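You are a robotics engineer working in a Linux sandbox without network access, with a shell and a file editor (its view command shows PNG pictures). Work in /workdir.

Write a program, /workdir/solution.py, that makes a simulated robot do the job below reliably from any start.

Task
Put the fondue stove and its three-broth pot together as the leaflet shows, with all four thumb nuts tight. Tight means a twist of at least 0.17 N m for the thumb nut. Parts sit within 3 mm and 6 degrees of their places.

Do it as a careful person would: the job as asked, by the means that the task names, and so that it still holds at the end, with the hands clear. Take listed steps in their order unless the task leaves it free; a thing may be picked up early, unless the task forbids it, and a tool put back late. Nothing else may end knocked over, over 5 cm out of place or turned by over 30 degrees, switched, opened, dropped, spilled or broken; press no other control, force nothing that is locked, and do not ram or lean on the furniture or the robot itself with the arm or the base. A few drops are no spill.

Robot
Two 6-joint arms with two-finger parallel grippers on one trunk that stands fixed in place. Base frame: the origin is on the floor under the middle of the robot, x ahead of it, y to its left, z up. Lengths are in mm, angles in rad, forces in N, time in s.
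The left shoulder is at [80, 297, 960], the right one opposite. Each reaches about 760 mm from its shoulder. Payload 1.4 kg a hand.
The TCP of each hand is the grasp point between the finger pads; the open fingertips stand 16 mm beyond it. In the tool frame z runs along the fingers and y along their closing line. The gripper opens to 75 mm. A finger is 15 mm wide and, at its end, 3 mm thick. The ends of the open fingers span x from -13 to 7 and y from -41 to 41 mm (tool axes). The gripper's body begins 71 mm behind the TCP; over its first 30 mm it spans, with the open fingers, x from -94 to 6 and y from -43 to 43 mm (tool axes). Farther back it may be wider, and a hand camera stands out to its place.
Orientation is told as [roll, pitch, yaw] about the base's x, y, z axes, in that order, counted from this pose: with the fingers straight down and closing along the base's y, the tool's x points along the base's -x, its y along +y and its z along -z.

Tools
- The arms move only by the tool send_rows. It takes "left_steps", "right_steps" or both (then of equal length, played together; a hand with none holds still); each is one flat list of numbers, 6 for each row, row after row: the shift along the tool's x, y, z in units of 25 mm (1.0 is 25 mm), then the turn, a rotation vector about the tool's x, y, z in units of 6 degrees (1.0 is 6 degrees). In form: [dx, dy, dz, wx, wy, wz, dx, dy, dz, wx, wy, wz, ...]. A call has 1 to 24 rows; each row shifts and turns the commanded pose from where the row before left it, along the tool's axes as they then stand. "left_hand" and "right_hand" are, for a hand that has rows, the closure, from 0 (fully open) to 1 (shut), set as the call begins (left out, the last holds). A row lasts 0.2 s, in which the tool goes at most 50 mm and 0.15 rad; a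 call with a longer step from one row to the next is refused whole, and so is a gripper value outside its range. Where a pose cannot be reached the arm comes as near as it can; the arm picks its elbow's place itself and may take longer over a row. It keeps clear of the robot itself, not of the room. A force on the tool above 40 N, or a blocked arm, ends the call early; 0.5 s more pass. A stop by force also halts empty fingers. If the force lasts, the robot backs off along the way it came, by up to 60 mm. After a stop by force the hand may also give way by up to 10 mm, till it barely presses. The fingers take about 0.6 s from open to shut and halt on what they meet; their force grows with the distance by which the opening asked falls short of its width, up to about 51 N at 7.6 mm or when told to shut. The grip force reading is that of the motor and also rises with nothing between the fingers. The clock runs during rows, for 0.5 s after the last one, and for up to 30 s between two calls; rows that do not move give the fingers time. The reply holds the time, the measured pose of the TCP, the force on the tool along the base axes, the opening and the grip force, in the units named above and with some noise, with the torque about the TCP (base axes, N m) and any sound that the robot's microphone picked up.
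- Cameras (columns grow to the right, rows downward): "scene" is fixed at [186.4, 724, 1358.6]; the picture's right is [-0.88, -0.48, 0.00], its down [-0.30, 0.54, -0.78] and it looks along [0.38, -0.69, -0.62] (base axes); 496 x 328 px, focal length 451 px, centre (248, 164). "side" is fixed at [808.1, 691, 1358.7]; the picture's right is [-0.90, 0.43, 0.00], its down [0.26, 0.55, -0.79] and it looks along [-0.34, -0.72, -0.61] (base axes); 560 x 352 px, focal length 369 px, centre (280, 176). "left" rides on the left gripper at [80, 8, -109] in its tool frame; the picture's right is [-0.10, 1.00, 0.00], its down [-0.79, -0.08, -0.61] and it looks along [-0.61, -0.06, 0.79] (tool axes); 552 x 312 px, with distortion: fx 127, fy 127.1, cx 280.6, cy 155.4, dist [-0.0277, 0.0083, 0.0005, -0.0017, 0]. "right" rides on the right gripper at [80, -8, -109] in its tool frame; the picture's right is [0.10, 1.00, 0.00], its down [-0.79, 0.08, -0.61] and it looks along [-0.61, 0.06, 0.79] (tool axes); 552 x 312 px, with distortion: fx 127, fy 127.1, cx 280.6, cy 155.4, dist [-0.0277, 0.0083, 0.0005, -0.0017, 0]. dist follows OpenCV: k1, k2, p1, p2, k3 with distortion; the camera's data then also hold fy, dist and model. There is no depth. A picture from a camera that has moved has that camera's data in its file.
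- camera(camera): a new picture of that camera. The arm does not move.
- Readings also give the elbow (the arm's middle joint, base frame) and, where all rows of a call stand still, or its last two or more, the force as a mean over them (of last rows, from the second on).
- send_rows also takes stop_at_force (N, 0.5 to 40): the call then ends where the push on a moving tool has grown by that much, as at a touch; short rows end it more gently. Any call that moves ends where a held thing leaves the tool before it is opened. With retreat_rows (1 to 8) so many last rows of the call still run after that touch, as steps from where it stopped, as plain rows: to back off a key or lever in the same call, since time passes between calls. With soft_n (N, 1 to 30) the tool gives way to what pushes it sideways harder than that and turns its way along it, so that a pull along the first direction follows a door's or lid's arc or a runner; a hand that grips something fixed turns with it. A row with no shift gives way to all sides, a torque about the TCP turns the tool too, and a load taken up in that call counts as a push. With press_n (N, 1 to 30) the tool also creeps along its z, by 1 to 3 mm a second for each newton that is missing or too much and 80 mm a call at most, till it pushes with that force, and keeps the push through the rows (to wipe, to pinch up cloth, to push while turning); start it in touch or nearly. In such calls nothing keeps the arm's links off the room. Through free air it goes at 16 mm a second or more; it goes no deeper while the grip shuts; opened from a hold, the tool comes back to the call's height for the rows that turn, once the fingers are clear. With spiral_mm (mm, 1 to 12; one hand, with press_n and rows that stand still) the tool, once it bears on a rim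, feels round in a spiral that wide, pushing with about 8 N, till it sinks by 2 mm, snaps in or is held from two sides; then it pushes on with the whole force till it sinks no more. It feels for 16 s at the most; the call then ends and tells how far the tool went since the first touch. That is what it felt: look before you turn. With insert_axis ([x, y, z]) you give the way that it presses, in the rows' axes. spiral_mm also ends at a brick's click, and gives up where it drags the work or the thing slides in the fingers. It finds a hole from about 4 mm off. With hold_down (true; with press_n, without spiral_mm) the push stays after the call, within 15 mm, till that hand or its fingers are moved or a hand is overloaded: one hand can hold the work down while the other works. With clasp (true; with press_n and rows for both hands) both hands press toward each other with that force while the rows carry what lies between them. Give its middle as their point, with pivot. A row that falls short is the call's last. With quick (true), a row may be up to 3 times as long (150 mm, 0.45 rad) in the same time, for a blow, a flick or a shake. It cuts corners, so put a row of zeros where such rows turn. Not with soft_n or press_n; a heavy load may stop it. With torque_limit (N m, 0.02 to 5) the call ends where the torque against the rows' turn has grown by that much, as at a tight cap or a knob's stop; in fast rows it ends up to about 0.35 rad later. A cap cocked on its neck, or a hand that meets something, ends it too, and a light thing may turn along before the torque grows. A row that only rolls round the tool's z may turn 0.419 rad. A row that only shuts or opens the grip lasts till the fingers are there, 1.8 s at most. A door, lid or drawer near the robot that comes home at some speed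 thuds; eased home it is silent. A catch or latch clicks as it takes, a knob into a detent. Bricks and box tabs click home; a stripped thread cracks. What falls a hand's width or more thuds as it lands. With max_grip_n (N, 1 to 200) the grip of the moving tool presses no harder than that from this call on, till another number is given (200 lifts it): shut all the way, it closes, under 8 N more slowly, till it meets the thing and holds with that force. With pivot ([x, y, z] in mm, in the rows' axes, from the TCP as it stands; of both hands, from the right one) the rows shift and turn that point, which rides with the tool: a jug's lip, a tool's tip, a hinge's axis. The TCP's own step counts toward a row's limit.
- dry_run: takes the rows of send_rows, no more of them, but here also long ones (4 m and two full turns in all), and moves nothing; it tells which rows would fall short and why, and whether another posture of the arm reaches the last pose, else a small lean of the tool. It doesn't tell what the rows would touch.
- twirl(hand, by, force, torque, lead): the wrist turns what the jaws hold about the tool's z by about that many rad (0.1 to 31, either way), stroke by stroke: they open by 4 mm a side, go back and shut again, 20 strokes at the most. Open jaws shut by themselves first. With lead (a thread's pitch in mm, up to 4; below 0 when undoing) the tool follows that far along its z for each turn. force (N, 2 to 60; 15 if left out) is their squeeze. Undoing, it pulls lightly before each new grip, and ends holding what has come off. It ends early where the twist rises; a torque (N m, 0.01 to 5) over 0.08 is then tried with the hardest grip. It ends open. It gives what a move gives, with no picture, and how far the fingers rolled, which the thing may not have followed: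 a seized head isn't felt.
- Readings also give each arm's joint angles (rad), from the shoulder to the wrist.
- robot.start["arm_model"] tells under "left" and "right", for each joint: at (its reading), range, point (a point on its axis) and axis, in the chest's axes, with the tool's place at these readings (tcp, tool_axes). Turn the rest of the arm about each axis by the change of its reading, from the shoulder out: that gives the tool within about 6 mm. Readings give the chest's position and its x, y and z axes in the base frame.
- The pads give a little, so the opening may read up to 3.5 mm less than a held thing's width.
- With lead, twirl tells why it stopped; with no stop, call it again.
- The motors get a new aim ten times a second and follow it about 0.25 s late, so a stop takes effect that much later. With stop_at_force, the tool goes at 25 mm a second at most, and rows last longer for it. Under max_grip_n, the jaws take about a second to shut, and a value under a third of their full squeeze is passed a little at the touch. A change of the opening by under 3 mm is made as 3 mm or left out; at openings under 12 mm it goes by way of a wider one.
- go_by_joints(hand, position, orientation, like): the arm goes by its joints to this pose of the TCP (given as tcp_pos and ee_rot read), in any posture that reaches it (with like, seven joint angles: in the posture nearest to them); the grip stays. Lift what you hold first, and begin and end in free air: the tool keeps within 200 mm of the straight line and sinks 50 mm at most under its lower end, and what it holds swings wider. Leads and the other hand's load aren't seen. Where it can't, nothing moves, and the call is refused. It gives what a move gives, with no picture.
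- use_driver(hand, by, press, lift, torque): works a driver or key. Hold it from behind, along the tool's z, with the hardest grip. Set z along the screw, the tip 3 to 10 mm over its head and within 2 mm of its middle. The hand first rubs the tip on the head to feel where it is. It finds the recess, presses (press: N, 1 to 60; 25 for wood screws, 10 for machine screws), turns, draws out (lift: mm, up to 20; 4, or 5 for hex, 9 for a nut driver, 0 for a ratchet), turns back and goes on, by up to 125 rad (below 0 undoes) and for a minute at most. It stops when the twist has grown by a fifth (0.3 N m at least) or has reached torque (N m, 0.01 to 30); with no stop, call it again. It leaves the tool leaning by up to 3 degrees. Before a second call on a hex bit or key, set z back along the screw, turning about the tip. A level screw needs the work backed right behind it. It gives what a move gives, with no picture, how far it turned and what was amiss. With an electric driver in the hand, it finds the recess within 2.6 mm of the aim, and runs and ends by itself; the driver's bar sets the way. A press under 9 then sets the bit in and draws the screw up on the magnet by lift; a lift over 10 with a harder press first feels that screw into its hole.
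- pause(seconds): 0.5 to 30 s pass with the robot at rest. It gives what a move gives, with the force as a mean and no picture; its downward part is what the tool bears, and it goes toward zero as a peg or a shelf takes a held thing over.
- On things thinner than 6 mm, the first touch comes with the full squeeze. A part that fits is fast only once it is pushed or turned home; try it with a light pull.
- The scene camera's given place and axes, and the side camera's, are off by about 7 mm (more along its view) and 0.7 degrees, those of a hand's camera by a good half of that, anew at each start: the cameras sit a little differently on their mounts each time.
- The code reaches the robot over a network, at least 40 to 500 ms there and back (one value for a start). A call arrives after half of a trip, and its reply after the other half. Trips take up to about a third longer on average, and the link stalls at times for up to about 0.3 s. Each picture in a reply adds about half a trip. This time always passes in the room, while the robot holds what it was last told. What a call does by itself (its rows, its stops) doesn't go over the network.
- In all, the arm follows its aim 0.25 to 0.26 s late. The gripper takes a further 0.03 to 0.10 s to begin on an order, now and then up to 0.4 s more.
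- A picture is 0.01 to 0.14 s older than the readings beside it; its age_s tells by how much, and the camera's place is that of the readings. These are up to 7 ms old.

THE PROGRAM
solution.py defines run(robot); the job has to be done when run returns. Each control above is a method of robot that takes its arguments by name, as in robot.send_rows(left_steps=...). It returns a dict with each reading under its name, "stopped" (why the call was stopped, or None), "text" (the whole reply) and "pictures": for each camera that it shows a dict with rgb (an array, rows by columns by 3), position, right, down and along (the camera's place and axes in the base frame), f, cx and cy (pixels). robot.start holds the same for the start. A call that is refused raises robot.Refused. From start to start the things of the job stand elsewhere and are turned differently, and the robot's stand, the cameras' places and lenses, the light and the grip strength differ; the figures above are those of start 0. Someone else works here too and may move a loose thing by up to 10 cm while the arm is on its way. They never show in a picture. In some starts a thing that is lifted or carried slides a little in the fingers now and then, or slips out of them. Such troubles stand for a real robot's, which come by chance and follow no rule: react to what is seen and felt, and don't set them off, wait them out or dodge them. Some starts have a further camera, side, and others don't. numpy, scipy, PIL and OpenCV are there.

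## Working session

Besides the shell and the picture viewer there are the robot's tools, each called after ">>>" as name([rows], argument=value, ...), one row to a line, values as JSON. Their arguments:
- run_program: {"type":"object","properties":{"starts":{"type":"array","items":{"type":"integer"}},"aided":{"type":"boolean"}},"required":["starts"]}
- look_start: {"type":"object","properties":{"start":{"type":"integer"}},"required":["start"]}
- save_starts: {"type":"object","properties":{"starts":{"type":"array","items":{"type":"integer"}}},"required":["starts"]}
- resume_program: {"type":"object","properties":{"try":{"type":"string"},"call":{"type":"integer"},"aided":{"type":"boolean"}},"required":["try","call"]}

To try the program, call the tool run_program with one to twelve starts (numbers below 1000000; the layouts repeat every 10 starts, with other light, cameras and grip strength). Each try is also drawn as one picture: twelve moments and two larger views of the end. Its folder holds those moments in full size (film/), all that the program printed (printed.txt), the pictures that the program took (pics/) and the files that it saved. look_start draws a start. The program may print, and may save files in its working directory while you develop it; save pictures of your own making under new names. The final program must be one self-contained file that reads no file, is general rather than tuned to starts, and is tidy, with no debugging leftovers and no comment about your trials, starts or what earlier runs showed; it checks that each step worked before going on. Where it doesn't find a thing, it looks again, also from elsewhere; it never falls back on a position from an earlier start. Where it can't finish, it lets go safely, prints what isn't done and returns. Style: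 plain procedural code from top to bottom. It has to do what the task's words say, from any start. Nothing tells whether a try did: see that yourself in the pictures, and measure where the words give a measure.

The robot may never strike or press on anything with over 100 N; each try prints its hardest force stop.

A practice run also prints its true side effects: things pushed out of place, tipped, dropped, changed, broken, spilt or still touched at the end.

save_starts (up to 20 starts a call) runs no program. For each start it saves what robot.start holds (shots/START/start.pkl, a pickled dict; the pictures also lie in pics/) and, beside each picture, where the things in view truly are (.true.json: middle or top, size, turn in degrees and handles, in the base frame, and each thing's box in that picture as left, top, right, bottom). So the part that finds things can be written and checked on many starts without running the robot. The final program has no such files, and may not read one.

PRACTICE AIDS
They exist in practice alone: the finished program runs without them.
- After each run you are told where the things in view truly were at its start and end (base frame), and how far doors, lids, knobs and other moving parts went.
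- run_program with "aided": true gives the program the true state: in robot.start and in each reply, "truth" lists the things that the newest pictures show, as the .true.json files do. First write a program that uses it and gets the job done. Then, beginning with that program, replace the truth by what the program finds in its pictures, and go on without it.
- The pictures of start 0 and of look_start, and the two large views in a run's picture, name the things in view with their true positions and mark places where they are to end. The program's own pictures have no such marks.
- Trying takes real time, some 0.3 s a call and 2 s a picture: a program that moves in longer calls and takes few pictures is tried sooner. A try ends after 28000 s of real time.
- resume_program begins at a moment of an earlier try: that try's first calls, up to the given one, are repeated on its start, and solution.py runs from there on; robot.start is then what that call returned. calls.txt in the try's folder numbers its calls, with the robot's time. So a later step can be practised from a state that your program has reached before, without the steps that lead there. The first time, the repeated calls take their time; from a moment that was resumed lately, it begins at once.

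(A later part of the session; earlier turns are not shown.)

```bash
cd /workdir; cat src/d_arm.py src/e_track.py
```

```text
# ---------------------------------------------------------------- arms

JOINTS = [0, 1, 3, 4, 5, 6]
LEVER = np.array([1, 1, 1, 200, 200, 200.0])
SIDES = {"left": 1, "right": -1}
WORLD = {}
ARMS = {}


def make_arm(start, name):
    model = start["arm_model"][name]
    chest = frame(start["chest position"], squared(start["chest axes"]))
    points = apply(chest, model["point"])[JOINTS]
    axes = unit(np.array(model["axis"])[JOINTS] @ chest[:3, :3].T)
    twists = np.zeros((6, 4, 4))
    for twist, point, axis in zip(twists, points, axes):
        twist[:3, :3], twist[:3, 3] = skew(axis), np.cross(point, axis)
    at = np.array(model["at"])[JOINTS]
    return {"name": name, "points": points, "axes": axes, "joints": twists, "at": at,
            "range": np.array(model["range"])[JOINTS].T, "tool": chest @ frame(model["tcp"], squared(model["tool_axes"])),
            "angles": at.copy(), "opening": 75, "load": None, "errors": np.zeros(6), "play": np.eye(4),
            "aim": at.copy(), "way": np.zeros(6), "lag": np.outer([0, 1], [0.1, 0.3, 0.3, 0.8, 0.5, 0.6]) * DEG,
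            "lag_cov": np.tile(np.diag([0.3, 0.4]) ** 2, (6, 1, 1)) * DEG ** 2}


def forward(arm, angles):
    """The TCP's pose and the joints' points and axes, for one set of joint angles or many."""
    pose, points, axes = np.eye(4) * np.ones(np.shape(angles)[:-1] + (1, 1)), [], []
    for k, twist in enumerate(arm["joints"]):
        points.append(pose[..., :3, :3] @ arm["points"][k] + pose[..., :3, 3])
        axes.append(pose[..., :3, :3] @ arm["axes"][k])
        turn = (angles[..., k] - arm["at"][k])[..., None, None]
        pose = pose @ (np.eye(4) + np.sin(turn) * twist + (1 - np.cos(turn)) * twist @ twist)
    return pose @ arm["tool"], np.stack(points, -2), np.stack(axes, -2)


def inverse(arm, poses, guess=None, rounds=25):
    """The joint angles for TCP poses, and by how many mm they miss."""
    angles = np.ones(poses.shape[:-2] + (1,)) * (arm["at"] if guess is None else guess)
    if guess is None:
        turn = bearing(poses[..., :3, 3] - 240 * poses[..., :3, 2] - arm["points"][0])
        angles[..., 0] += wrap(turn - bearing(arm["points"][3] - arm["points"][0])) * arm["axes"][0, 2]
    for _ in range(rounds):
        pose, points, axes = forward(arm, angles)
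        turn = np.cross(pose[..., :3, :3], poses[..., :3, :3], axis=-2).sum(-1) / 2
        miss = np.concatenate([poses[..., :3, 3] - pose[..., :3, 3], turn], -1) * LEVER
        if norm(miss).max() < 0.005:
            break
        slopes = np.concatenate([np.cross(axes, pose[..., None, :3, 3] - points), axes], -1) * LEVER
        step = np.linalg.solve(slopes @ np.swapaxes(slopes, -1, -2) + 30 * np.eye(6), slopes @ miss[..., None])[..., 0]
        angles = np.clip(angles + step / np.maximum(1, np.abs(step).max(-1, keepdims=True) / 0.3), *arm["range"])
    return angles, norm(miss)


def tool(arm, angles=None):
    """Where the TCP truly is, as far as the pictures have told."""
    return forward(arm, (arm["angles"] if angles is None else angles) + arm["errors"])[0] @ arm["play"]


def solve(arm, poses, guess=None):
    """The joint readings at which the TCP truly has these poses, and by how many mm they miss."""
    angles, miss = inverse(arm, poses @ inv(arm["play"]), guess)
    return angles - arm["errors"], miss


def take_readings(reply):
    WORLD["reply"] = reply
    for name, arm in ARMS.items():
        axes = Rotation.from_euler("xyz", reply[name + "_ee_rot"]).as_matrix() @ FINGERS_DOWN
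        arm["angles"] = inverse(arm, frame(reply[name + "_tcp_pos"], axes), np.array(reply[name + "_joint angles"])[JOINTS])[0]
        arm["width"] = reply[name + "_gripper_width"]


def rows_along(arm, track):
    """The rows that lead an arm along joint angles; each joint is told to run ahead by what its friction costs."""
    rows, pose = [], arm["told"]
    for angles in track:
        arm["way"] = np.clip(arm["way"] + (angles - arm["aim"]) / (0.04 * DEG), -1, 1)
        arm["aim"] = angles
        ahead = forward(arm, angles + arm["lag"][0] + arm["lag"][1] * arm["way"])[0]
        step = inv(pose) @ ahead
        row = np.r_[step[:3, 3], rotvec(step)]
        row /= max(1, norm(row[:3]) / 49, norm(row[3:]) / 0.148)
        pose = pose @ frame(row[:3], rot(row[3:]))
        rows += [float(x) for x in np.r_[row[:3] / 25, row[3:] / (6 * DEG)]]
    arm["told"] = pose
    return rows


def learn_lag(arm, travel):
    """Refines, after a move in free air, each joint's sag under load and its friction's dead band."""
    lag = inverse(arm, arm["told"], arm["angles"])[0] - arm["angles"]
    for k, cov in enumerate(arm["lag_cov"]):
        cov[0, 0] += (0.03 * DEG) ** 2 + (0.004 * norm(travel)) ** 2
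        cov[1, 1] += (0.01 * DEG) ** 2 + (0.002 * norm(travel)) ** 2
        if abs(travel[k]) > 0.15 * DEG and abs(lag[k]) < 5 * DEG:
            sense = np.array([1, arm["way"][k]])
            gain = cov @ sense / (sense @ cov @ sense + (0.15 * DEG) ** 2)
            arm["lag"][:, k] += gain * (lag[k] - sense @ arm["lag"][:, k])
            cov -= np.outer(gain, sense @ cov)
    arm["lag"][1] = np.maximum(arm["lag"][1], 0.03 * DEG)


def start_afresh(arm):
    """After a stop the robot's commanded pose is the measured one."""
    arm["aim"], arm["way"], arm["told"] = arm["angles"], np.zeros(6), forward(arm, arm["angles"])[0]


def holding(arm):
    return arm["load"] is not None and abs(arm["width"] - arm["held"]) < max(0.6 * arm["held"], 0.5)


def play(tracks, opening=None, **options):
    """Leads arms along tracks of joint angles. Tells whether a limit on torque ended the move."""
    count = max(len(track) for track in tracks.values()) + 1
    for first in range(0, count, 24):
        orders = dict(options)
        for name, track in tracks.items():
            numbers = np.minimum(np.arange(first, min(first + 24, count)), len(track) - 1)
            orders[name + "_steps"] = rows_along(ARMS[name], np.asarray(track)[numbers])
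            if opening is not None:
                ARMS[name]["opening"] = opening
                orders[name + "_hand"] = 1 - opening / 75
        reply = WORLD["robot"].send_rows(**orders)
        take_readings(reply)
        for name in tracks if reply["stopped"] or "out of reach" in reply["text"] else ():
            start_afresh(ARMS[name])
        for name in tracks:
            check(not ARMS[name]["load"] or holding(ARMS[name]), f"a part slipped out of the {name} hand")
        if reply["stopped"]:
            check("torque" in reply["stopped"], reply["stopped"])
            return True
    return False


def between(poses, pace):
    """Poses along straight lines through the given ones, at most pace mm apart; a turn counts at a lever."""
    steps = []
    for start, end in zip(poses[:-1], poses[1:]):
        step = gap(end, start)
        count = int(max(norm(step[:3]), 280 * norm(step[3:])) / pace) + 1
        steps.append(nudged(start, np.outer(np.arange(1, count + 1) / count, step)))
    return np.concatenate(steps)


def track_through(arm, poses, pace):
    arm["aim"] = arm["angles"]
    return solve(arm, between([tool(arm)] + list(poses), pace), arm["aim"])[0]


def glide(goals, pace=30, free=True, **options):
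    """Moves hands, each through its list of poses; free tells that they touch nothing."""
    before = {name: ARMS[name]["angles"] for name in goals}
    stopped = play({name: track_through(ARMS[name], poses, pace) for name, poses in goals.items()}, **options)
    for name in goals if free and not stopped else ():
        learn_lag(ARMS[name], ARMS[name]["angles"] - before[name])
    return stopped


def settle(arm, goal, slack, tries=4):
    """Brings the TCP to a pose in small steps, till it is within so many mm of it."""
    for _ in range(tries):
        if norm(gap(goal, tool(arm)) * [1, 1, 0.5, 60, 60, 60]) < slack:
            break
        glide({arm["name"]: [goal]}, pace=8)


def creep(arm, point, shift):
    """Shifts a point that rides with the hand by a few mm. Only the first three joints turn, as they stick least."""
    _, points, axes = forward(arm, arm["angles"] + arm["errors"])
    slopes = np.cross(axes[:3], point - points[:3])
    step = np.linalg.solve(slopes @ slopes.T + 100 * np.eye(3), slopes @ shift)
    step[(step * arm["way"][:3] < 0) & (np.abs(step) * norm(slopes) < 0.35)] = 0
    arm["aim"] = inverse(arm, arm["told"], arm["angles"])[0] - arm["lag"][0] - arm["lag"][1] * arm["way"]
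    play({arm["name"]: [arm["aim"] + np.r_[step, 0, 0, 0]]})


def set_jaws(arm, opening):
    arm["opening"] = opening
    reply = WORLD["robot"].send_rows(**{arm["name"] + "_steps": [0.0] * 6, arm["name"] + "_hand": 1 - opening / 75})
    take_readings(reply)
    if reply["stopped"]:
        start_afresh(arm)


def connect(robot):
    WORLD.clear()
    WORLD["robot"] = robot
    for name in SIDES:
        ARMS[name] = make_arm(robot.start, name)
    take_readings(robot.start)
    for arm in ARMS.values():
        start_afresh(arm)

# ---------------------------------------------------------------- where things are
# One Kalman filter holds the arms' errors, the cameras' mounts and the parts. Each camera and part
# has an offset from its carrier: the room (None), an arm or the stove's base.

PLAY = np.array([1.5, 1.5, 1.5, 0.3 * DEG, 0.3 * DEG, 0.3 * DEG])
CAMERAS = {}
PARTS = []


def doubts(across, height, lean, yaw):
    return np.array([across, across, height, lean * DEG, lean * DEG, yaw * DEG])


def enlist(item, doubt):
    size = len(WORLD["cov"])
    item["slot"] = np.arange(size, size + len(doubt))
    WORLD["cov"] = np.pad(WORLD["cov"], (0, len(doubt)))
    WORLD["items"].append(item)
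    loosen(item, doubt)
    return item


def loosen(item, doubt):
    WORLD["cov"][item["slot"], item["slot"]] += np.square(doubt)


def unsettle(part, doubt, about=None):
    """Adds to the doubt of a part's pose; it is told in the axes of about, or in upright ones at the part's middle."""
    about = frame(middle_of(part)) if about is None else about
    spread = inv(adjoint(pose_of(part))) @ adjoint(about) * doubt
    WORLD["cov"][np.ix_(part["slot"], part["slot"])] += spread @ spread.T


def reset(part, pose, doubt):
    """Forgets what was known of a part; it now rests in the room at about this pose."""
    part.update(carrier=None, offset=pose, found=True)
    WORLD["cov"][part["slot"]] = WORLD["cov"][:, part["slot"]] = 0
    unsettle(part, doubt)


def pose_of(item):
    if item is None:
        return np.eye(4)
    return tool(item) if "joints" in item else pose_of(item["carrier"]) @ item["offset"]


def middle_of(part):
    return apply(pose_of(part), part["shape"][0]["middle"])


def motion_of(item):
    """How the item moves with each of the filter's unknowns."""
    if item is None:
        return np.zeros((6, len(WORLD["cov"])))
    motion = motion_of(item.get("carrier"))
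    if "joints" in item:
        _, points, axes = forward(item, item["angles"] + item["errors"])
        motion[:, item["slot"][:6]] = np.hstack([np.cross(points, axes), axes]).T
    if "slot" in item:
        motion[:, item["slot"][-6:]] += adjoint(pose_of(item))
    return motion


def correct(step):
    for item in WORLD["items"]:
        own = step[item["slot"]]
        key = "play" if "joints" in item else "offset"
        item[key] = item[key] @ frame(own[-6:-3], rot(own[-3:]))
        if "joints" in item:
            item["errors"] = item["errors"] + own[:6]


def age_play(arm, least=0.01):
    """What the pictures told of an arm's play holds only near where they were taken."""
    pose = forward(arm, arm["angles"])[0]
    kept = (1 - least) * np.exp(-(norm(gap(pose, arm["seen_at"]) * LEVER) / 300) ** 2)
    arm["seen_at"] = pose
    arm["play"] = frame(kept * arm["play"][:3, 3], rot(kept * rotvec(arm["play"])))
    WORLD["cov"][arm["slot"][6:]] *= kept
    WORLD["cov"][:, arm["slot"][6:]] *= kept
    loosen(arm, np.r_[np.zeros(6), PLAY * np.sqrt(1 - kept ** 2)])


def hand_over(item, carrier):
    """From now on the item moves with this carrier."""
    pose = pose_of(item)
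    change = np.eye(len(WORLD["cov"]))
    change[item["slot"]] += inv(adjoint(pose)) @ (motion_of(item["carrier"]) - motion_of(carrier))
    WORLD["cov"] = change @ WORLD["cov"] @ change.T
    item.update(carrier=carrier, offset=inv(pose_of(carrier)) @ pose)


def believe(item, pose, doubt, seen_from=None):
    """Takes in that the item is at a pose, or appears there to a camera, within a doubt in its own axes."""
    now = pose_of(item)
    step = inv(now) @ pose
    slopes = inv(adjoint(now)) @ (motion_of(item) - motion_of(seen_from))
    gain = WORLD["cov"] @ slopes.T @ inv(slopes @ WORLD["cov"] @ slopes.T + np.diag(np.square(doubt)))
    WORLD["cov"] -= gain @ slopes @ WORLD["cov"]
    correct(gain @ np.r_[step[:3, 3], rotvec(step)])


def start_tracking(start):
    WORLD.update(cov=np.zeros((0, 0)), items=[])
    CAMERAS.clear()
    PARTS.clear()
    for arm in ARMS.values():
        arm["seen_at"] = tool(arm)
        enlist(arm, np.r_[np.full(6, 1.6 * DEG), PLAY])
    for name, picture in start["pictures"].items():
        arm = ARMS.get(name)
        offset = inv(pose_of(arm)) @ make_view(picture)["pose"]
        CAMERAS[name] = enlist({"name": name, "carrier": arm, "offset": offset, "mount": offset},
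                               doubts(2.7, 5.5, 0.25, 0.25) if arm else doubts(5, 10, 0.5, 0.5))


def fingers_of(arm):
    offsets = {side: frame((0, side * arm["width"] / 2, 0)) for side in (-1, 1)}
    return [{"kind": "finger", "carrier": arm, "shape": FINGERS[side], "offset": offset, "pose": tool(arm) @ offset}
            for side, offset in offsets.items()]


def blinds_of(arm, own):
    """Rough shapes of an arm that hide what lies behind them."""
    blinds = [{"shape": HAND, "pose": tool(arm)}]
    if own:
        return blinds
    blinds += [{"shape": FINGER_BLINDS[side], "pose": finger["pose"]} for side, finger in zip((-1, 1), fingers_of(arm))]
    joints = forward(arm, arm["angles"] + arm["errors"])[1]
    for start, end in zip(joints[:-1], joints[1:]):
        axis = unit(end - start)
        side = unit(np.cross(axis, [0.3, 0.9, 0.1]))
        link = lathe([(0, -45), (52, -45), (52, norm(end - start) + 45), (0, norm(end - start) + 45)], ["blind"] * 3)
        blinds.append({"shape": [link], "pose": frame(start, np.column_stack([side, np.cross(axis, side), axis]))})
    return blinds


def take_view(name):
    camera = CAMERAS[name]
    view = make_view(WORLD["robot"].camera(camera=name)["pictures"][name])
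    arm = camera["carrier"]
    if arm:
        view["angles"] = arm["angles"] = inverse(arm, view["pose"] @ inv(camera["mount"]), arm["angles"])[0]
        age_play(arm)
    view.update(camera=camera, pose=pose_of(camera), fingers=fingers_of(arm) if arm else [],
                blinds=[blind for other in ARMS.values() for blind in blinds_of(other, other is arm)])
    return view


def move_view(view, pose):
    """Gives a view a better camera pose; what hides things from it goes along."""
    for blind in view["blinds"]:
        blind["pose"] = pose @ inv(view["pose"]) @ blind["pose"]
    for finger in view["fingers"]:
        finger["pose"] = pose @ inv(view["camera"]["offset"]) @ finger["offset"]
    view["pose"] = pose


def scene_for(view):
    """The parts whose places are known, with their poses brought up to date, and the camera's own fingers."""
    parts = [part for part in PARTS if part["found"]]
    for part in parts:
        part["pose"] = pose_of(part)
    return parts + view["fingers"]


def evidence(edges, misses, weights):
    """The normal equations that a thing's edges give for its motion; a common shift or swelling counts little."""
    slopes = np.column_stack([edges["slope"], np.cross(edges["world"], edges["slope"]),
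                              edges["normal"], edges["outward"], misses])
    sums = slopes.T @ (slopes * weights[:, None])
    bias = np.diag([0.12, 0.12, 0.25]) ** 2
    sums -= sums[:, 6:9] @ inv(sums[6:9, 6:9] + inv(bias)) @ sums[6:9]
    return sums[:6, :6], sums[:6, 9]


def digest(view, reaches=(5, 4, 3, 2, 2)):
    """Fits all that is known to the edges in a picture. Notes for each part how much of it showed as expected."""
    size = len(WORLD["cov"])
    total = np.zeros(size)
    for reach in reaches:
        things = scene_for(view)
        edges = expected_edges(view, things, range(len(things)))
        misses, weights = match_edges(view, edges, reach)
        robust = weights / (1 + (misses / (0.25 * reach)) ** 2) / 0.8 ** 2
        matrix, vector, camera = np.zeros((size, size)), np.zeros(size), motion_of(view["camera"])
        for k, thing in enumerate(things):
            own = edges["thing"] == k
            worth = edges["worth"][own]
            thing["shown"] = worth.sum()
            thing["support"] = (worth * (weights[own] > 0.3 * worth) * (abs(misses[own]) < 1)).sum() / max(worth.sum(), 1e-9)
            if own.sum() > 5 and (reach > 2 or thing["support"] > 0.35):
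                square, line = evidence({key: value[own] for key, value in edges.items()}, misses[own], robust[own])
                motion = motion_of(thing) - camera
                matrix += motion.T @ square @ motion
                vector += motion.T @ line
        cov = np.linalg.solve(np.eye(size) + WORLD["cov"] @ matrix, WORLD["cov"])
        step = cov @ (vector + matrix @ total) - total
        correct(step)
        total += step
        move_view(view, pose_of(view["camera"]))
    WORLD["cov"] = (cov + cov.T) / 2
```

```bash
cd /workdir; cat src/f_find.py src/g_plan.py
```

```text
# ---------------------------------------------------------------- finding parts

STANDING = upright(0, 0, TABLE)
LYING = frame((-40, 0, TABLE + 11), rot((0, 90 * DEG, 0)))


def shades(colours, table):
    """Log brightness against the table's, and two hues that do not depend on the light."""
    return np.concatenate([np.log((colours[..., :1] + 8) / (table + 8)), colours[..., 1:] / (colours[..., :1] + 12)], -1)


def prepare(view):
    """Works out how like each look each pixel is, and how far the view is free of the known things."""
    if "likeness" not in view:
        seen = shades(view["tones"], np.percentile(view["tones"][..., 0], 75))
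        off = np.sum(((seen[:, :, None] - shades(TONES, 160)) / SPREADS) ** 2, -1)
        view["likeness"] = np.where(VAGUE, 0.8, 1 / (1 + off ** 2 / 4)).astype(np.float32)
    pixels = np.stack(np.meshgrid(*(np.arange(0, size + 3, 4) for size in view["size"])), -1)
    depth, _, owner = trace(scene_for(view) + view["blinds"], view["pose"][:3, 3], rays(view, pixels.reshape(-1, 2)))
    view["free"] = np.where(owner < 0, 1e4, depth).reshape(pixels.shape[:2])


def rate(view, shape, pose, shifts):
    """How well a view shows the shape at the pose under each of the shifts, and how much the view counts there."""
    eye = view["pose"][:3, 3]
    scores, counts = np.zeros(len(shifts)), np.zeros(len(shifts))
    places = apply(pose, shape[0]["middle"]) + shifts
    tiles = np.where(within(view, project(view, places), 4), np.round(unit(places - eye) * 4) @ [1, 10, 100], np.nan)
    for tile in np.unique(tiles[np.isfinite(tiles)]):
        own = np.flatnonzero(tiles == tile)
        middle = shifts[own[np.argmin(norm(shifts[own] - shifts[own].mean(0)))]]
        edges = expected_edges({**view, "blinds": []}, [{"shape": shape, "pose": shifted(pose, middle)}], [0])
        total = edges["worth"].sum()
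        if total < 2:
            continue
        picks = np.searchsorted(np.cumsum(edges["worth"]), (np.arange(28) + 0.5) / 28 * total)
        edges = {key: value[picks] for key, value in edges.items()}
        points = edges["world"] + (shifts[own] - middle)[:, None]
        pixels = project(view, points)
        sides = [np.clip(np.round(pixels + k * edges["normal"]).astype(int), 0, view["size"] - 1) for k in (-1.6, 1.6)]
        low, high = (view["tones"][side[..., 1], side[..., 0]] for side in sides)
        change = (high - low) / (25 + (high[..., :1] + low[..., :1]) / 2)
        strength = np.where(edges["vague"], 0.7 * norm(change), np.sum(change * edges["change"], -1))
        like = [view["likeness"][side[..., 1], side[..., 0], look] for side, look in zip(sides, edges["looks"].T)]
        like = np.where(edges["outward"] > 0, like[0], np.where(edges["outward"] < 0, like[1], np.minimum(*like))) \
            * (0.5 + 0.5 * np.minimum(*like))
        cells = (sides[0] + 2) // 4
        open_ = within(view, pixels) & (view["free"][cells[..., 1], cells[..., 0]] > norm(points - eye) - 5)
        shown = np.clip((strength - 0.03) / 0.17, 0, 1) * (0.25 + 0.75 * like)
        scores[own] = (shown * open_).sum(1) / np.maximum(open_.sum(1), 1)
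        counts[own] = open_.mean(1) ** 2 * min(1.0, total / 15) * (300 / max(norm(places[own[0]] - eye), 200))
    return scores, counts


def vote(views, shape, pose, shifts):
    scores, counts = np.array([rate(view, shape, pose, shifts) for view in views]).swapaxes(0, 1)
    return (scores * counts).sum(0) / (counts.sum(0) + 0.12 * len(views) ** 0.7)


def lattice(low, high, step):
    """Level shifts on a grid."""
    x, y = np.meshgrid(np.arange(low[0], high[0] + 0.01, step), np.arange(low[1], high[1] + 0.01, step))
    return np.stack([x.ravel(), y.ravel(), np.zeros(x.size)], 1)


def yaws_of(period, step):
    return np.arange(-period / 2, period / 2, step) * DEG if period else [0]


def seek(part, views, low, high, rest, period):
    """Yields again and again the best score and pose that are left for a part in the attitude rest."""
    foot, body = KINDS[part["kind"]]["foot"], part["shape"][:1]
    plain = "profile" in body[0] and lean_of(rest) < 0.1
    shifts = lattice(low, high, 4)
    scores = np.max([vote(views, body, upright(0, 0, 0, yaw) @ rest, shifts) for yaw in yaws_of(0 if plain else period, 12)], 0)
    while True:
        for other in PARTS:
            if other["found"] and abs(pose_of(other)[2, 3] - rest[2, 3]) < 14:
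                scores[norm(shifts[:, :2] - middle_of(other)[:2]) < foot + KINDS[other["kind"]]["foot"] - 6] = 0
        best, left = (0.0, rest), scores.copy()
        for _ in range(5):
            peak, rough = shifts[left.argmax()], left.max()
            if rough <= 0.7 * best[0]:
                break
            left[norm(shifts - peak) < 20] = 0
            near = peak + lattice((-4, -4), (4, 4), 4 / 3)
            rough = vote(views, body, rest, near).max() if plain else rough
            for yaw in yaws_of(period, 5):
                pose = upright(0, 0, 0, yaw) @ rest
                fine = (vote(views, part["shape"], pose, near) + rough) / 2
                if fine.max() > best[0]:
                    best = fine.max(), shifted(pose, near[fine.argmax()])
        yield best


def named(*kinds):
    return [part for kind in kinds for part in PARTS if part["kind"] == kind]


def align(view):
    """Turns a camera's believed pose by some degrees, until the known parts fall on their images."""
    parts = [thing for thing in scene_for(view) if thing["kind"] != "finger"]
    edges = expected_edges(view, parts + view["fingers"], range(len(parts)), 5)
    edges = {key: value[edges["worth"] == 1] for key, value in edges.items()}
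    steps = np.arange(-9, 10) * DEG
    turns = np.array([(0, 0, 0, x, y, z) for x in steps for y in steps for z in steps])
    poses = nudged(view["pose"], turns[norm(turns) < 9.5 * DEG])
    pixels = np.stack([project(view, edges["world"], pose) for pose in poses], 1)
    best = poses[np.clip(edge_strength(view, edges, pixels, 2.0), 0, 0.4).sum(0).argmax()]
    believe(view["camera"], best, doubts(8, 8, 1.5, 1.5), parts[0])
    move_view(view, pose_of(view["camera"]))


def find(parts, views, least="likely", doubt=3, patch=ROOM, fallen=False):
    """Seeks parts on a patch of the table in all the views together; fallen lets a leg lie on its side."""
    for part in parts:
        part["found"] = False
    for view in views if parts else ():
        prepare(view)
    seekers = {part["kind"]: [seek(part, views, *patch, STANDING, KINDS[part["kind"]]["period"])]
               + [seek(part, views, *patch, LYING, 180)] * (fallen and part["kind"] == "leg") for part in parts}
    for part in parts:
        part["score"], pose = max((next(seeker) for seeker in seekers[part["kind"]]), key=lambda pair: pair[0])
        if part["score"] > KINDS[part["kind"]][least]:
            reset(part, pose, doubts(doubt, 0.02, 0.01, 4))


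def recall(views):
    """Gives earlier views the camera poses that fit all that is known now."""
    for view in views:
        arm = view["camera"]["carrier"]
        move_view(view, forward(arm, view["angles"] + arm["errors"])[0] @ view["camera"]["offset"])
    return views

# ---------------------------------------------------------------- planning

COURSES = np.arange(36) * 10 * DEG
TILTS = np.arange(0, 71, 5) * DEG


def skin(shape):
    """Points all over a shape."""
    points = []
    for solid in shape:
        points += [np.linspace(a, b, int(norm(b - a) / 5) + 2) for a, b in solid.get("edges", ())]
        for a, b in zip(solid.get("profile", ())[:-1], solid.get("profile", ())[1:]):
            for radius, z in np.linspace(a, b, int(norm(b - a) / 10) + 2):
                angles = np.linspace(0, 2 * np.pi, int(1.2 * radius) + 5, endpoint=False)
                points.append(solid["at"] + UP * z + radius * heading(angles))
    return np.unique(np.concatenate(points).round(1), axis=0)


SKINS = {kind: skin(shape) for kind, shape in SHAPES.items()}


def hand_blocks(arm, opening, load=None):
    """The convex solids of a hand, and of the part that it holds, in the tool's frame."""
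    blocks = [block(solid["corners"] + (0, side * opening / 2, 0), "blind") for side in (-1, 1) for solid in FINGERS[side]]
    blocks += HAND + HAND_CAMERA[SIDES[arm["name"]]]
    if load:
        points = apply(load["offset"], SKINS[load["kind"]])
        ways = np.array(np.meshgrid(*[(-1, 0, 1)] * 3)).reshape(3, -1).T @ load["offset"][:3, :3].T
        blocks.append(block(points[np.unique((points @ ways.T).argmax(0))], "blind"))
    return blocks


def clearances(poses, blocks, things):
    """How near the blocks come, at each of the poses, to each of the things."""
    result = np.full((len(poses), len(things)), 25.0)
    corners = np.concatenate([solid["corners"] for solid in blocks])
    low, high = corners.min(0) - 25, corners.max(0) + 25
    floor = (poses[:, 2, :3] @ corners.T).min(1) + poses[:, 2, 3] - 25
    for k, thing in enumerate(things):
        points = apply(pose_of(thing), SKINS[thing["kind"]])
        near = np.flatnonzero((floor < points[:, 2].max()) & (norm(poses[:, :2, 3] - points[:, :2].mean(0)) < 330))
        local = ((points - poses[near, None, :3, 3]) @ poses[near, :3, :3]).astype(np.float32)
        rows, columns = np.nonzero(np.all((local > low) & (local < high), -1) & (points[:, 2] > floor[near, None]))
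        local = local[rows, columns].T
        apart = np.min([(solid["planes"][:, :3] @ local + solid["planes"][:, 3:]).max(0) for solid in blocks], 0)
        np.minimum.at(result[:, k], near[rows], apart)
    return result


def strain(arm, poses):
    """The cost of the arm's posture for each of the poses: it grows near full stretch and near the joints' stops."""
    cost = np.full(poses.shape[:-2], np.inf)
    near = norm(poses[..., :3, 3] - 240 * poses[..., :3, 2] - arm["points"][1]) < 620
    if near.any():
        angles, miss = solve(arm, poses[near])
        _, points, axes = forward(arm, angles)
        upper, lower = (np.cross(points[:, k + 1] - points[:, k], axes[:, 1]) for k in (1, 2))
        slack = norm(upper) + norm(lower) - norm(upper + lower)
        room = np.minimum(angles - arm["range"][0], arm["range"][1] - angles).min(1) / DEG
        cost[near] = np.where((miss < 0.3) & (slack > 3) & (room > 3), 2 * np.exp(-slack / 14) + 3 * np.exp(-room / 8), np.inf)
    return cost


def trespass(poses, blocks):
    """The cost of coming near the table or the robot's stand, or of reaching out beyond the patch where the parts lay."""
    corners = np.concatenate([solid["corners"] for solid in blocks[2:3] + blocks[5:6] + HAND + blocks[8:10]])
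    world = poses[:, None, :3, 3] + corners @ np.swapaxes(poses[:, :3, :3], 1, 2)
    low, high = WORLD["patch"]
    beyond = np.maximum(np.maximum(low[1] - world[..., 1], world[..., 1] - high[1] - 40), world[..., 0] - high[0]).max(1)
    height = world[..., 2].min(1) - TABLE
    off_stand = np.maximum(world[..., 0] - 190, world[..., 2] - 970).min(1) > 0
    return np.where((height > 8) & off_stand, 0.03 * np.maximum(beyond, 0) + 3 * np.exp(-height / 8), np.inf)


def room_needed(thing, own):
    """Small parts that stand loose are given a wide berth; the part in question and the stove need less."""
    return -1.0 if thing is own else 0.0 if on_stove(thing) else 7.0 if thing["kind"] == "leg" else 3.0


def on_stove(part):
    return part["kind"] == "base" or part["carrier"] is PARTS[0]


def pose_costs(arm, poses, opening, things, own, rise):
    """What it costs to come down by rise to each of the poses; infinite where the hand would touch something."""
    cost = np.maximum(strain(arm, poses), strain(arm, shifted(poses, UP * rise)))
    blocks, possible = hand_blocks(arm, opening), np.isfinite(cost)
    apart = np.min([clearances(shifted(poses[possible], UP * z), blocks, things) for z in (0, 18, 40)], 0)
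    spare = apart - [room_needed(thing, own) for thing in things]
    cost[possible] += trespass(poses[possible], blocks) + np.where(spare > 0, 2 * np.exp(-np.abs(spare) / 5), np.inf).sum(1)
    return cost


def grips_of(grip, tilts=TILTS):
    """The ways to hold a part, as TCP poses in its frame: by course, tilt and side."""
    course, tilt, side = np.meshgrid(COURSES, tilts, [-1, 1] if "wall" in grip else [0], indexing="ij")
    bite = 16 - min((grip["top"] - grip["low"]) / 2, 14)
    place = np.stack([-bite * np.sin(tilt) - np.cos(tilt), side * grip.get("wall", 0),
                      grip["low"] + 16 * np.cos(tilt) + 7 * np.abs(np.sin(tilt))], -1)
    return frame(axes=rot(np.multiply.outer(course, UP))) @ frame(place, aimed(0, tilt))


HOLDS = {kind: grips_of(grip) for kind, grip in GRIPS.items()}
LYING_HOLDS = grips_of(dict(low=52, top=63), np.radians([-80, -70, -60, -50, -40, -30, 30, 40, 50, 60, 65, 70]))


def lying(part):
    return part["kind"] == "leg" and abs(pose_of(part)[2, 2]) < 0.6


def known_parts(*but):
    return [part for part in PARTS if part["found"] and not any(part is other for other in but)]


def pick_costs(part, holds, opening=None, without=None):
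    """By arm, the cost of each way to take hold of a part where it is. Ways that have failed there cost more."""
    poses = pose_of(part) @ holds
    extra = 0.6 * (160 * DEG - lean_of(poses)) ** 2
    for failed in WORLD["failed"]:
        extra += 2 * np.exp(-(norm((poses - failed)[..., :3, 3]) / 25) ** 2 - (norm((poses - failed)[..., :3, 2]) / 0.25) ** 2)
    return {name: pose_costs(arm, poses, opening or GRIPS[part["kind"]]["opening"], known_parts(without), part, 45) + extra
            for name, arm in ARMS.items()}


def place_costs(part, holds, goal, rise):
    """By arm, the cost of each way to hold a part at a goal."""
    return {name: pose_costs(arm, goal @ holds, GRIPS[part["kind"]]["opening"], known_parts(part), part, rise)
            for name, arm in ARMS.items()}


def least(costs):
    return min(cost.min() for cost in costs.values())


def cheapest(plans):
    return min(plans, key=lambda plan: plan["cost"], default={"cost": np.inf})


def best_transfer(part, holds, picks, places, goal, period):
    """The cheapest grip that serves at both ends; the goal may be turned by any multiple of the period."""
    plans = []
    for name, place in places.items():
        for turn in range(0, len(COURSES), max(period // 10, 1)):
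            cost = picks[name] + np.roll(place, -turn, 0)
            plans.append({"cost": cost.min(), "part": part, "arm": ARMS[name], "goal": goal @ upright(0, 0, 0, COURSES[turn]),
                          "grip": holds[np.unravel_index(cost.argmin(), cost.shape)]})
    return cheapest(plans)


def route(arm, goal):
    """Poses on a way to the goal that is within reach and clear of the parts, or None."""
    start, load = tool(arm), arm.get("load")
    blocks, things = hand_blocks(arm, max(arm["width"], arm["opening"]), load), known_parts(load)
    best = np.inf, None
    for rise in (0, 30, 60, 100, 150, 200):
        for pull in (0, 50, 110):
            top = max(start[2, 3], goal[2, 3]) + rise
            ends = [[shifted(pose, UP * min(top - pose[2, 3], 90 - pull / 2)),
                     shifted(pose, UP * (top - pose[2, 3]) + pull * heading(bearing(arm["points"][0] - pose[:3, 3])))]
                    for pose in (start, goal)]
            way = ends[0] + ends[1][::-1] + [goal]
            poses = between([start] + way, 15)
            cost = 0.004 * (rise + pull)
            if cost < best[0] and solve(arm, poses, arm["angles"])[1].max() < 1:
                spare = clearances(poses, blocks, things).min(1)
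                cost += 5 * np.sum(np.exp(-spare / 4) - np.exp(-25 / 4)) + np.minimum(trespass(poses, blocks), 50).mean()
                cost += 0.1 * np.minimum(strain(arm, poses), 50).sum()
                best = min(best, (cost, way), key=lambda pair: pair[0])
    return best[1]


def room_round(places, *but):
    """How far places on the table are from the nearest part."""
    return cKDTree(np.concatenate([apply(pose_of(other), SKINS[other["kind"]])[:, :2]
                                   for other in known_parts(*but)])).query(places[:, :2])[0]


def free_spots(part, reach, cost_of):
    """A few places on the table with so much room round them, well apart and the cheapest first."""
    spots = lattice(*WORLD["patch"], 10)[:, :2]
    spots = spots[(spots @ WORLD["hull"][:, :2].T + WORLD["hull"][:, 2]).max(1) < -0.7 * reach]
    room = room_round(spots, part) - reach
    costs = np.where(room > 8, cost_of(spots) + 3 * np.exp(-room / 30), np.inf)
    chosen = []
    while len(chosen) < 8 and np.isfinite(costs.min()):
        chosen.append(spots[costs.argmin()])
        costs[norm(spots - chosen[-1]) < 55] = np.inf
    return [np.r_[spot, 0] for spot in chosen]


def reach_of(part):
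    return norm(SKINS[part["kind"]][:, :2]).max()


def stretch_cost(spots, costs):
    """A rough cost for getting at spots with the arm that has the best of the given costs."""
    arm = ARMS[min(costs, key=lambda name: costs[name].min())]
    return ((norm(spots - arm["points"][0, :2]) - 400) / 150) ** 2


def best_relay(part, picks, places, goal):
    """The cheapest way to set a part down at a spot from which another grip takes it on to its goal."""
    holds, period, plans = HOLDS[part["kind"]], KINDS[part["kind"]]["period"], []
    for spot in free_spots(part, reach_of(part), lambda spots: stretch_cost(spots, picks) + stretch_cost(spots, places)):
        there = place_costs(part, holds, shifted(STANDING, spot), 45)
        for turn in range(period // 10 or 1):
            turned = {name: np.roll(cost, -turn, 0) for name, cost in there.items()}
            plans.append(best_transfer(part, holds, picks, turned, upright(*spot, COURSES[turn]) @ STANDING, period))
            plans[-1]["cost"] += best_transfer(part, holds, turned, places, goal, period)["cost"] + 1
    return cheapest(plans)


def best_clearing(part):
    """The cheapest way to take away a neighbour that keeps the hands from a part."""
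    place, plans = middle_of(part)[:2], []
    for other in known_parts(part):
        if on_stove(other) or lying(other) or norm(middle_of(other)[:2] - place) > 170 + reach_of(other):
            continue
        freed, holds = least(pick_costs(part, HOLDS[part["kind"]], without=other)), HOLDS[other["kind"]]
        picks = pick_costs(other, holds) if np.isfinite(freed) else None
        for spot in free_spots(other, reach_of(other), lambda spots: stretch_cost(spots, picks)
                               + 20 * np.exp(-norm(spots - place) / 80))[:3] if picks else ():
            goal = shifted(STANDING, spot)
            plans.append(best_transfer(other, holds, picks, place_costs(other, holds, goal, 45), goal, 0))
            plans[-1]["cost"] += freed
    return cheapest(plans)


def best_righting(leg):
    """The cheapest way to stand a fallen leg up; failing that, to lay it where and how that can be done."""
    ends = [leg["offset"], leg["offset"] @ frame((0, 0, 80), rot((np.pi, 0, 0)))]
    plans = []
    for end in ends:
        leg["offset"] = end
        picks = pick_costs(leg, LYING_HOLDS)
        for spot in free_spots(leg, 42, lambda spots: stretch_cost(spots, picks))[:5] if np.isfinite(least(picks)) else ():
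            upright_costs = place_costs(leg, LYING_HOLDS, shifted(STANDING, spot), 45)
            plans.append({**best_transfer(leg, LYING_HOLDS, picks, upright_costs, shifted(STANDING, spot), 0), "end": end})
            for yaw in COURSES[::3] if not np.isfinite(plans[-1]["cost"]) else ():
                goal = upright(*spot, yaw) @ LYING
                there = place_costs(leg, LYING_HOLDS, goal, 45)
                plans.append({**best_transfer(leg, LYING_HOLDS, picks, there, goal, 0), "end": end})
                plans[-1]["cost"] += best_transfer(leg, LYING_HOLDS, there, upright_costs, goal, 0)["cost"] + 10
    plan = cheapest(plans)
    leg["offset"] = plan.get("end", ends[0])
    WORLD["cov"][leg["slot"]] = WORLD["cov"][:, leg["slot"]] = 0
    unsettle(leg, doubts(4, 0.1, 0.1, 4))
    return plan


def best_strokes(nut):
    """The arm, the first grip and the angle of the strokes that turn a nut on its rod farthest for the least cost."""
    plans = []
    for name, cost in place_costs(nut, HOLDS["nut"], pose_of(nut), 30).items():
        for count in range(3, 14):
            mean = np.mean([np.roll(cost, k, 0) for k in range(count)], 0) + 25 / count + 2 * TILTS[:, None] ** 2
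            plans.append({"cost": mean.min(), "arm": ARMS[name], "span": COURSES[count - 1],
                          "grip": HOLDS["nut"][np.unravel_index(mean.argmin(), mean.shape)]})
    return cheapest(plans)
```

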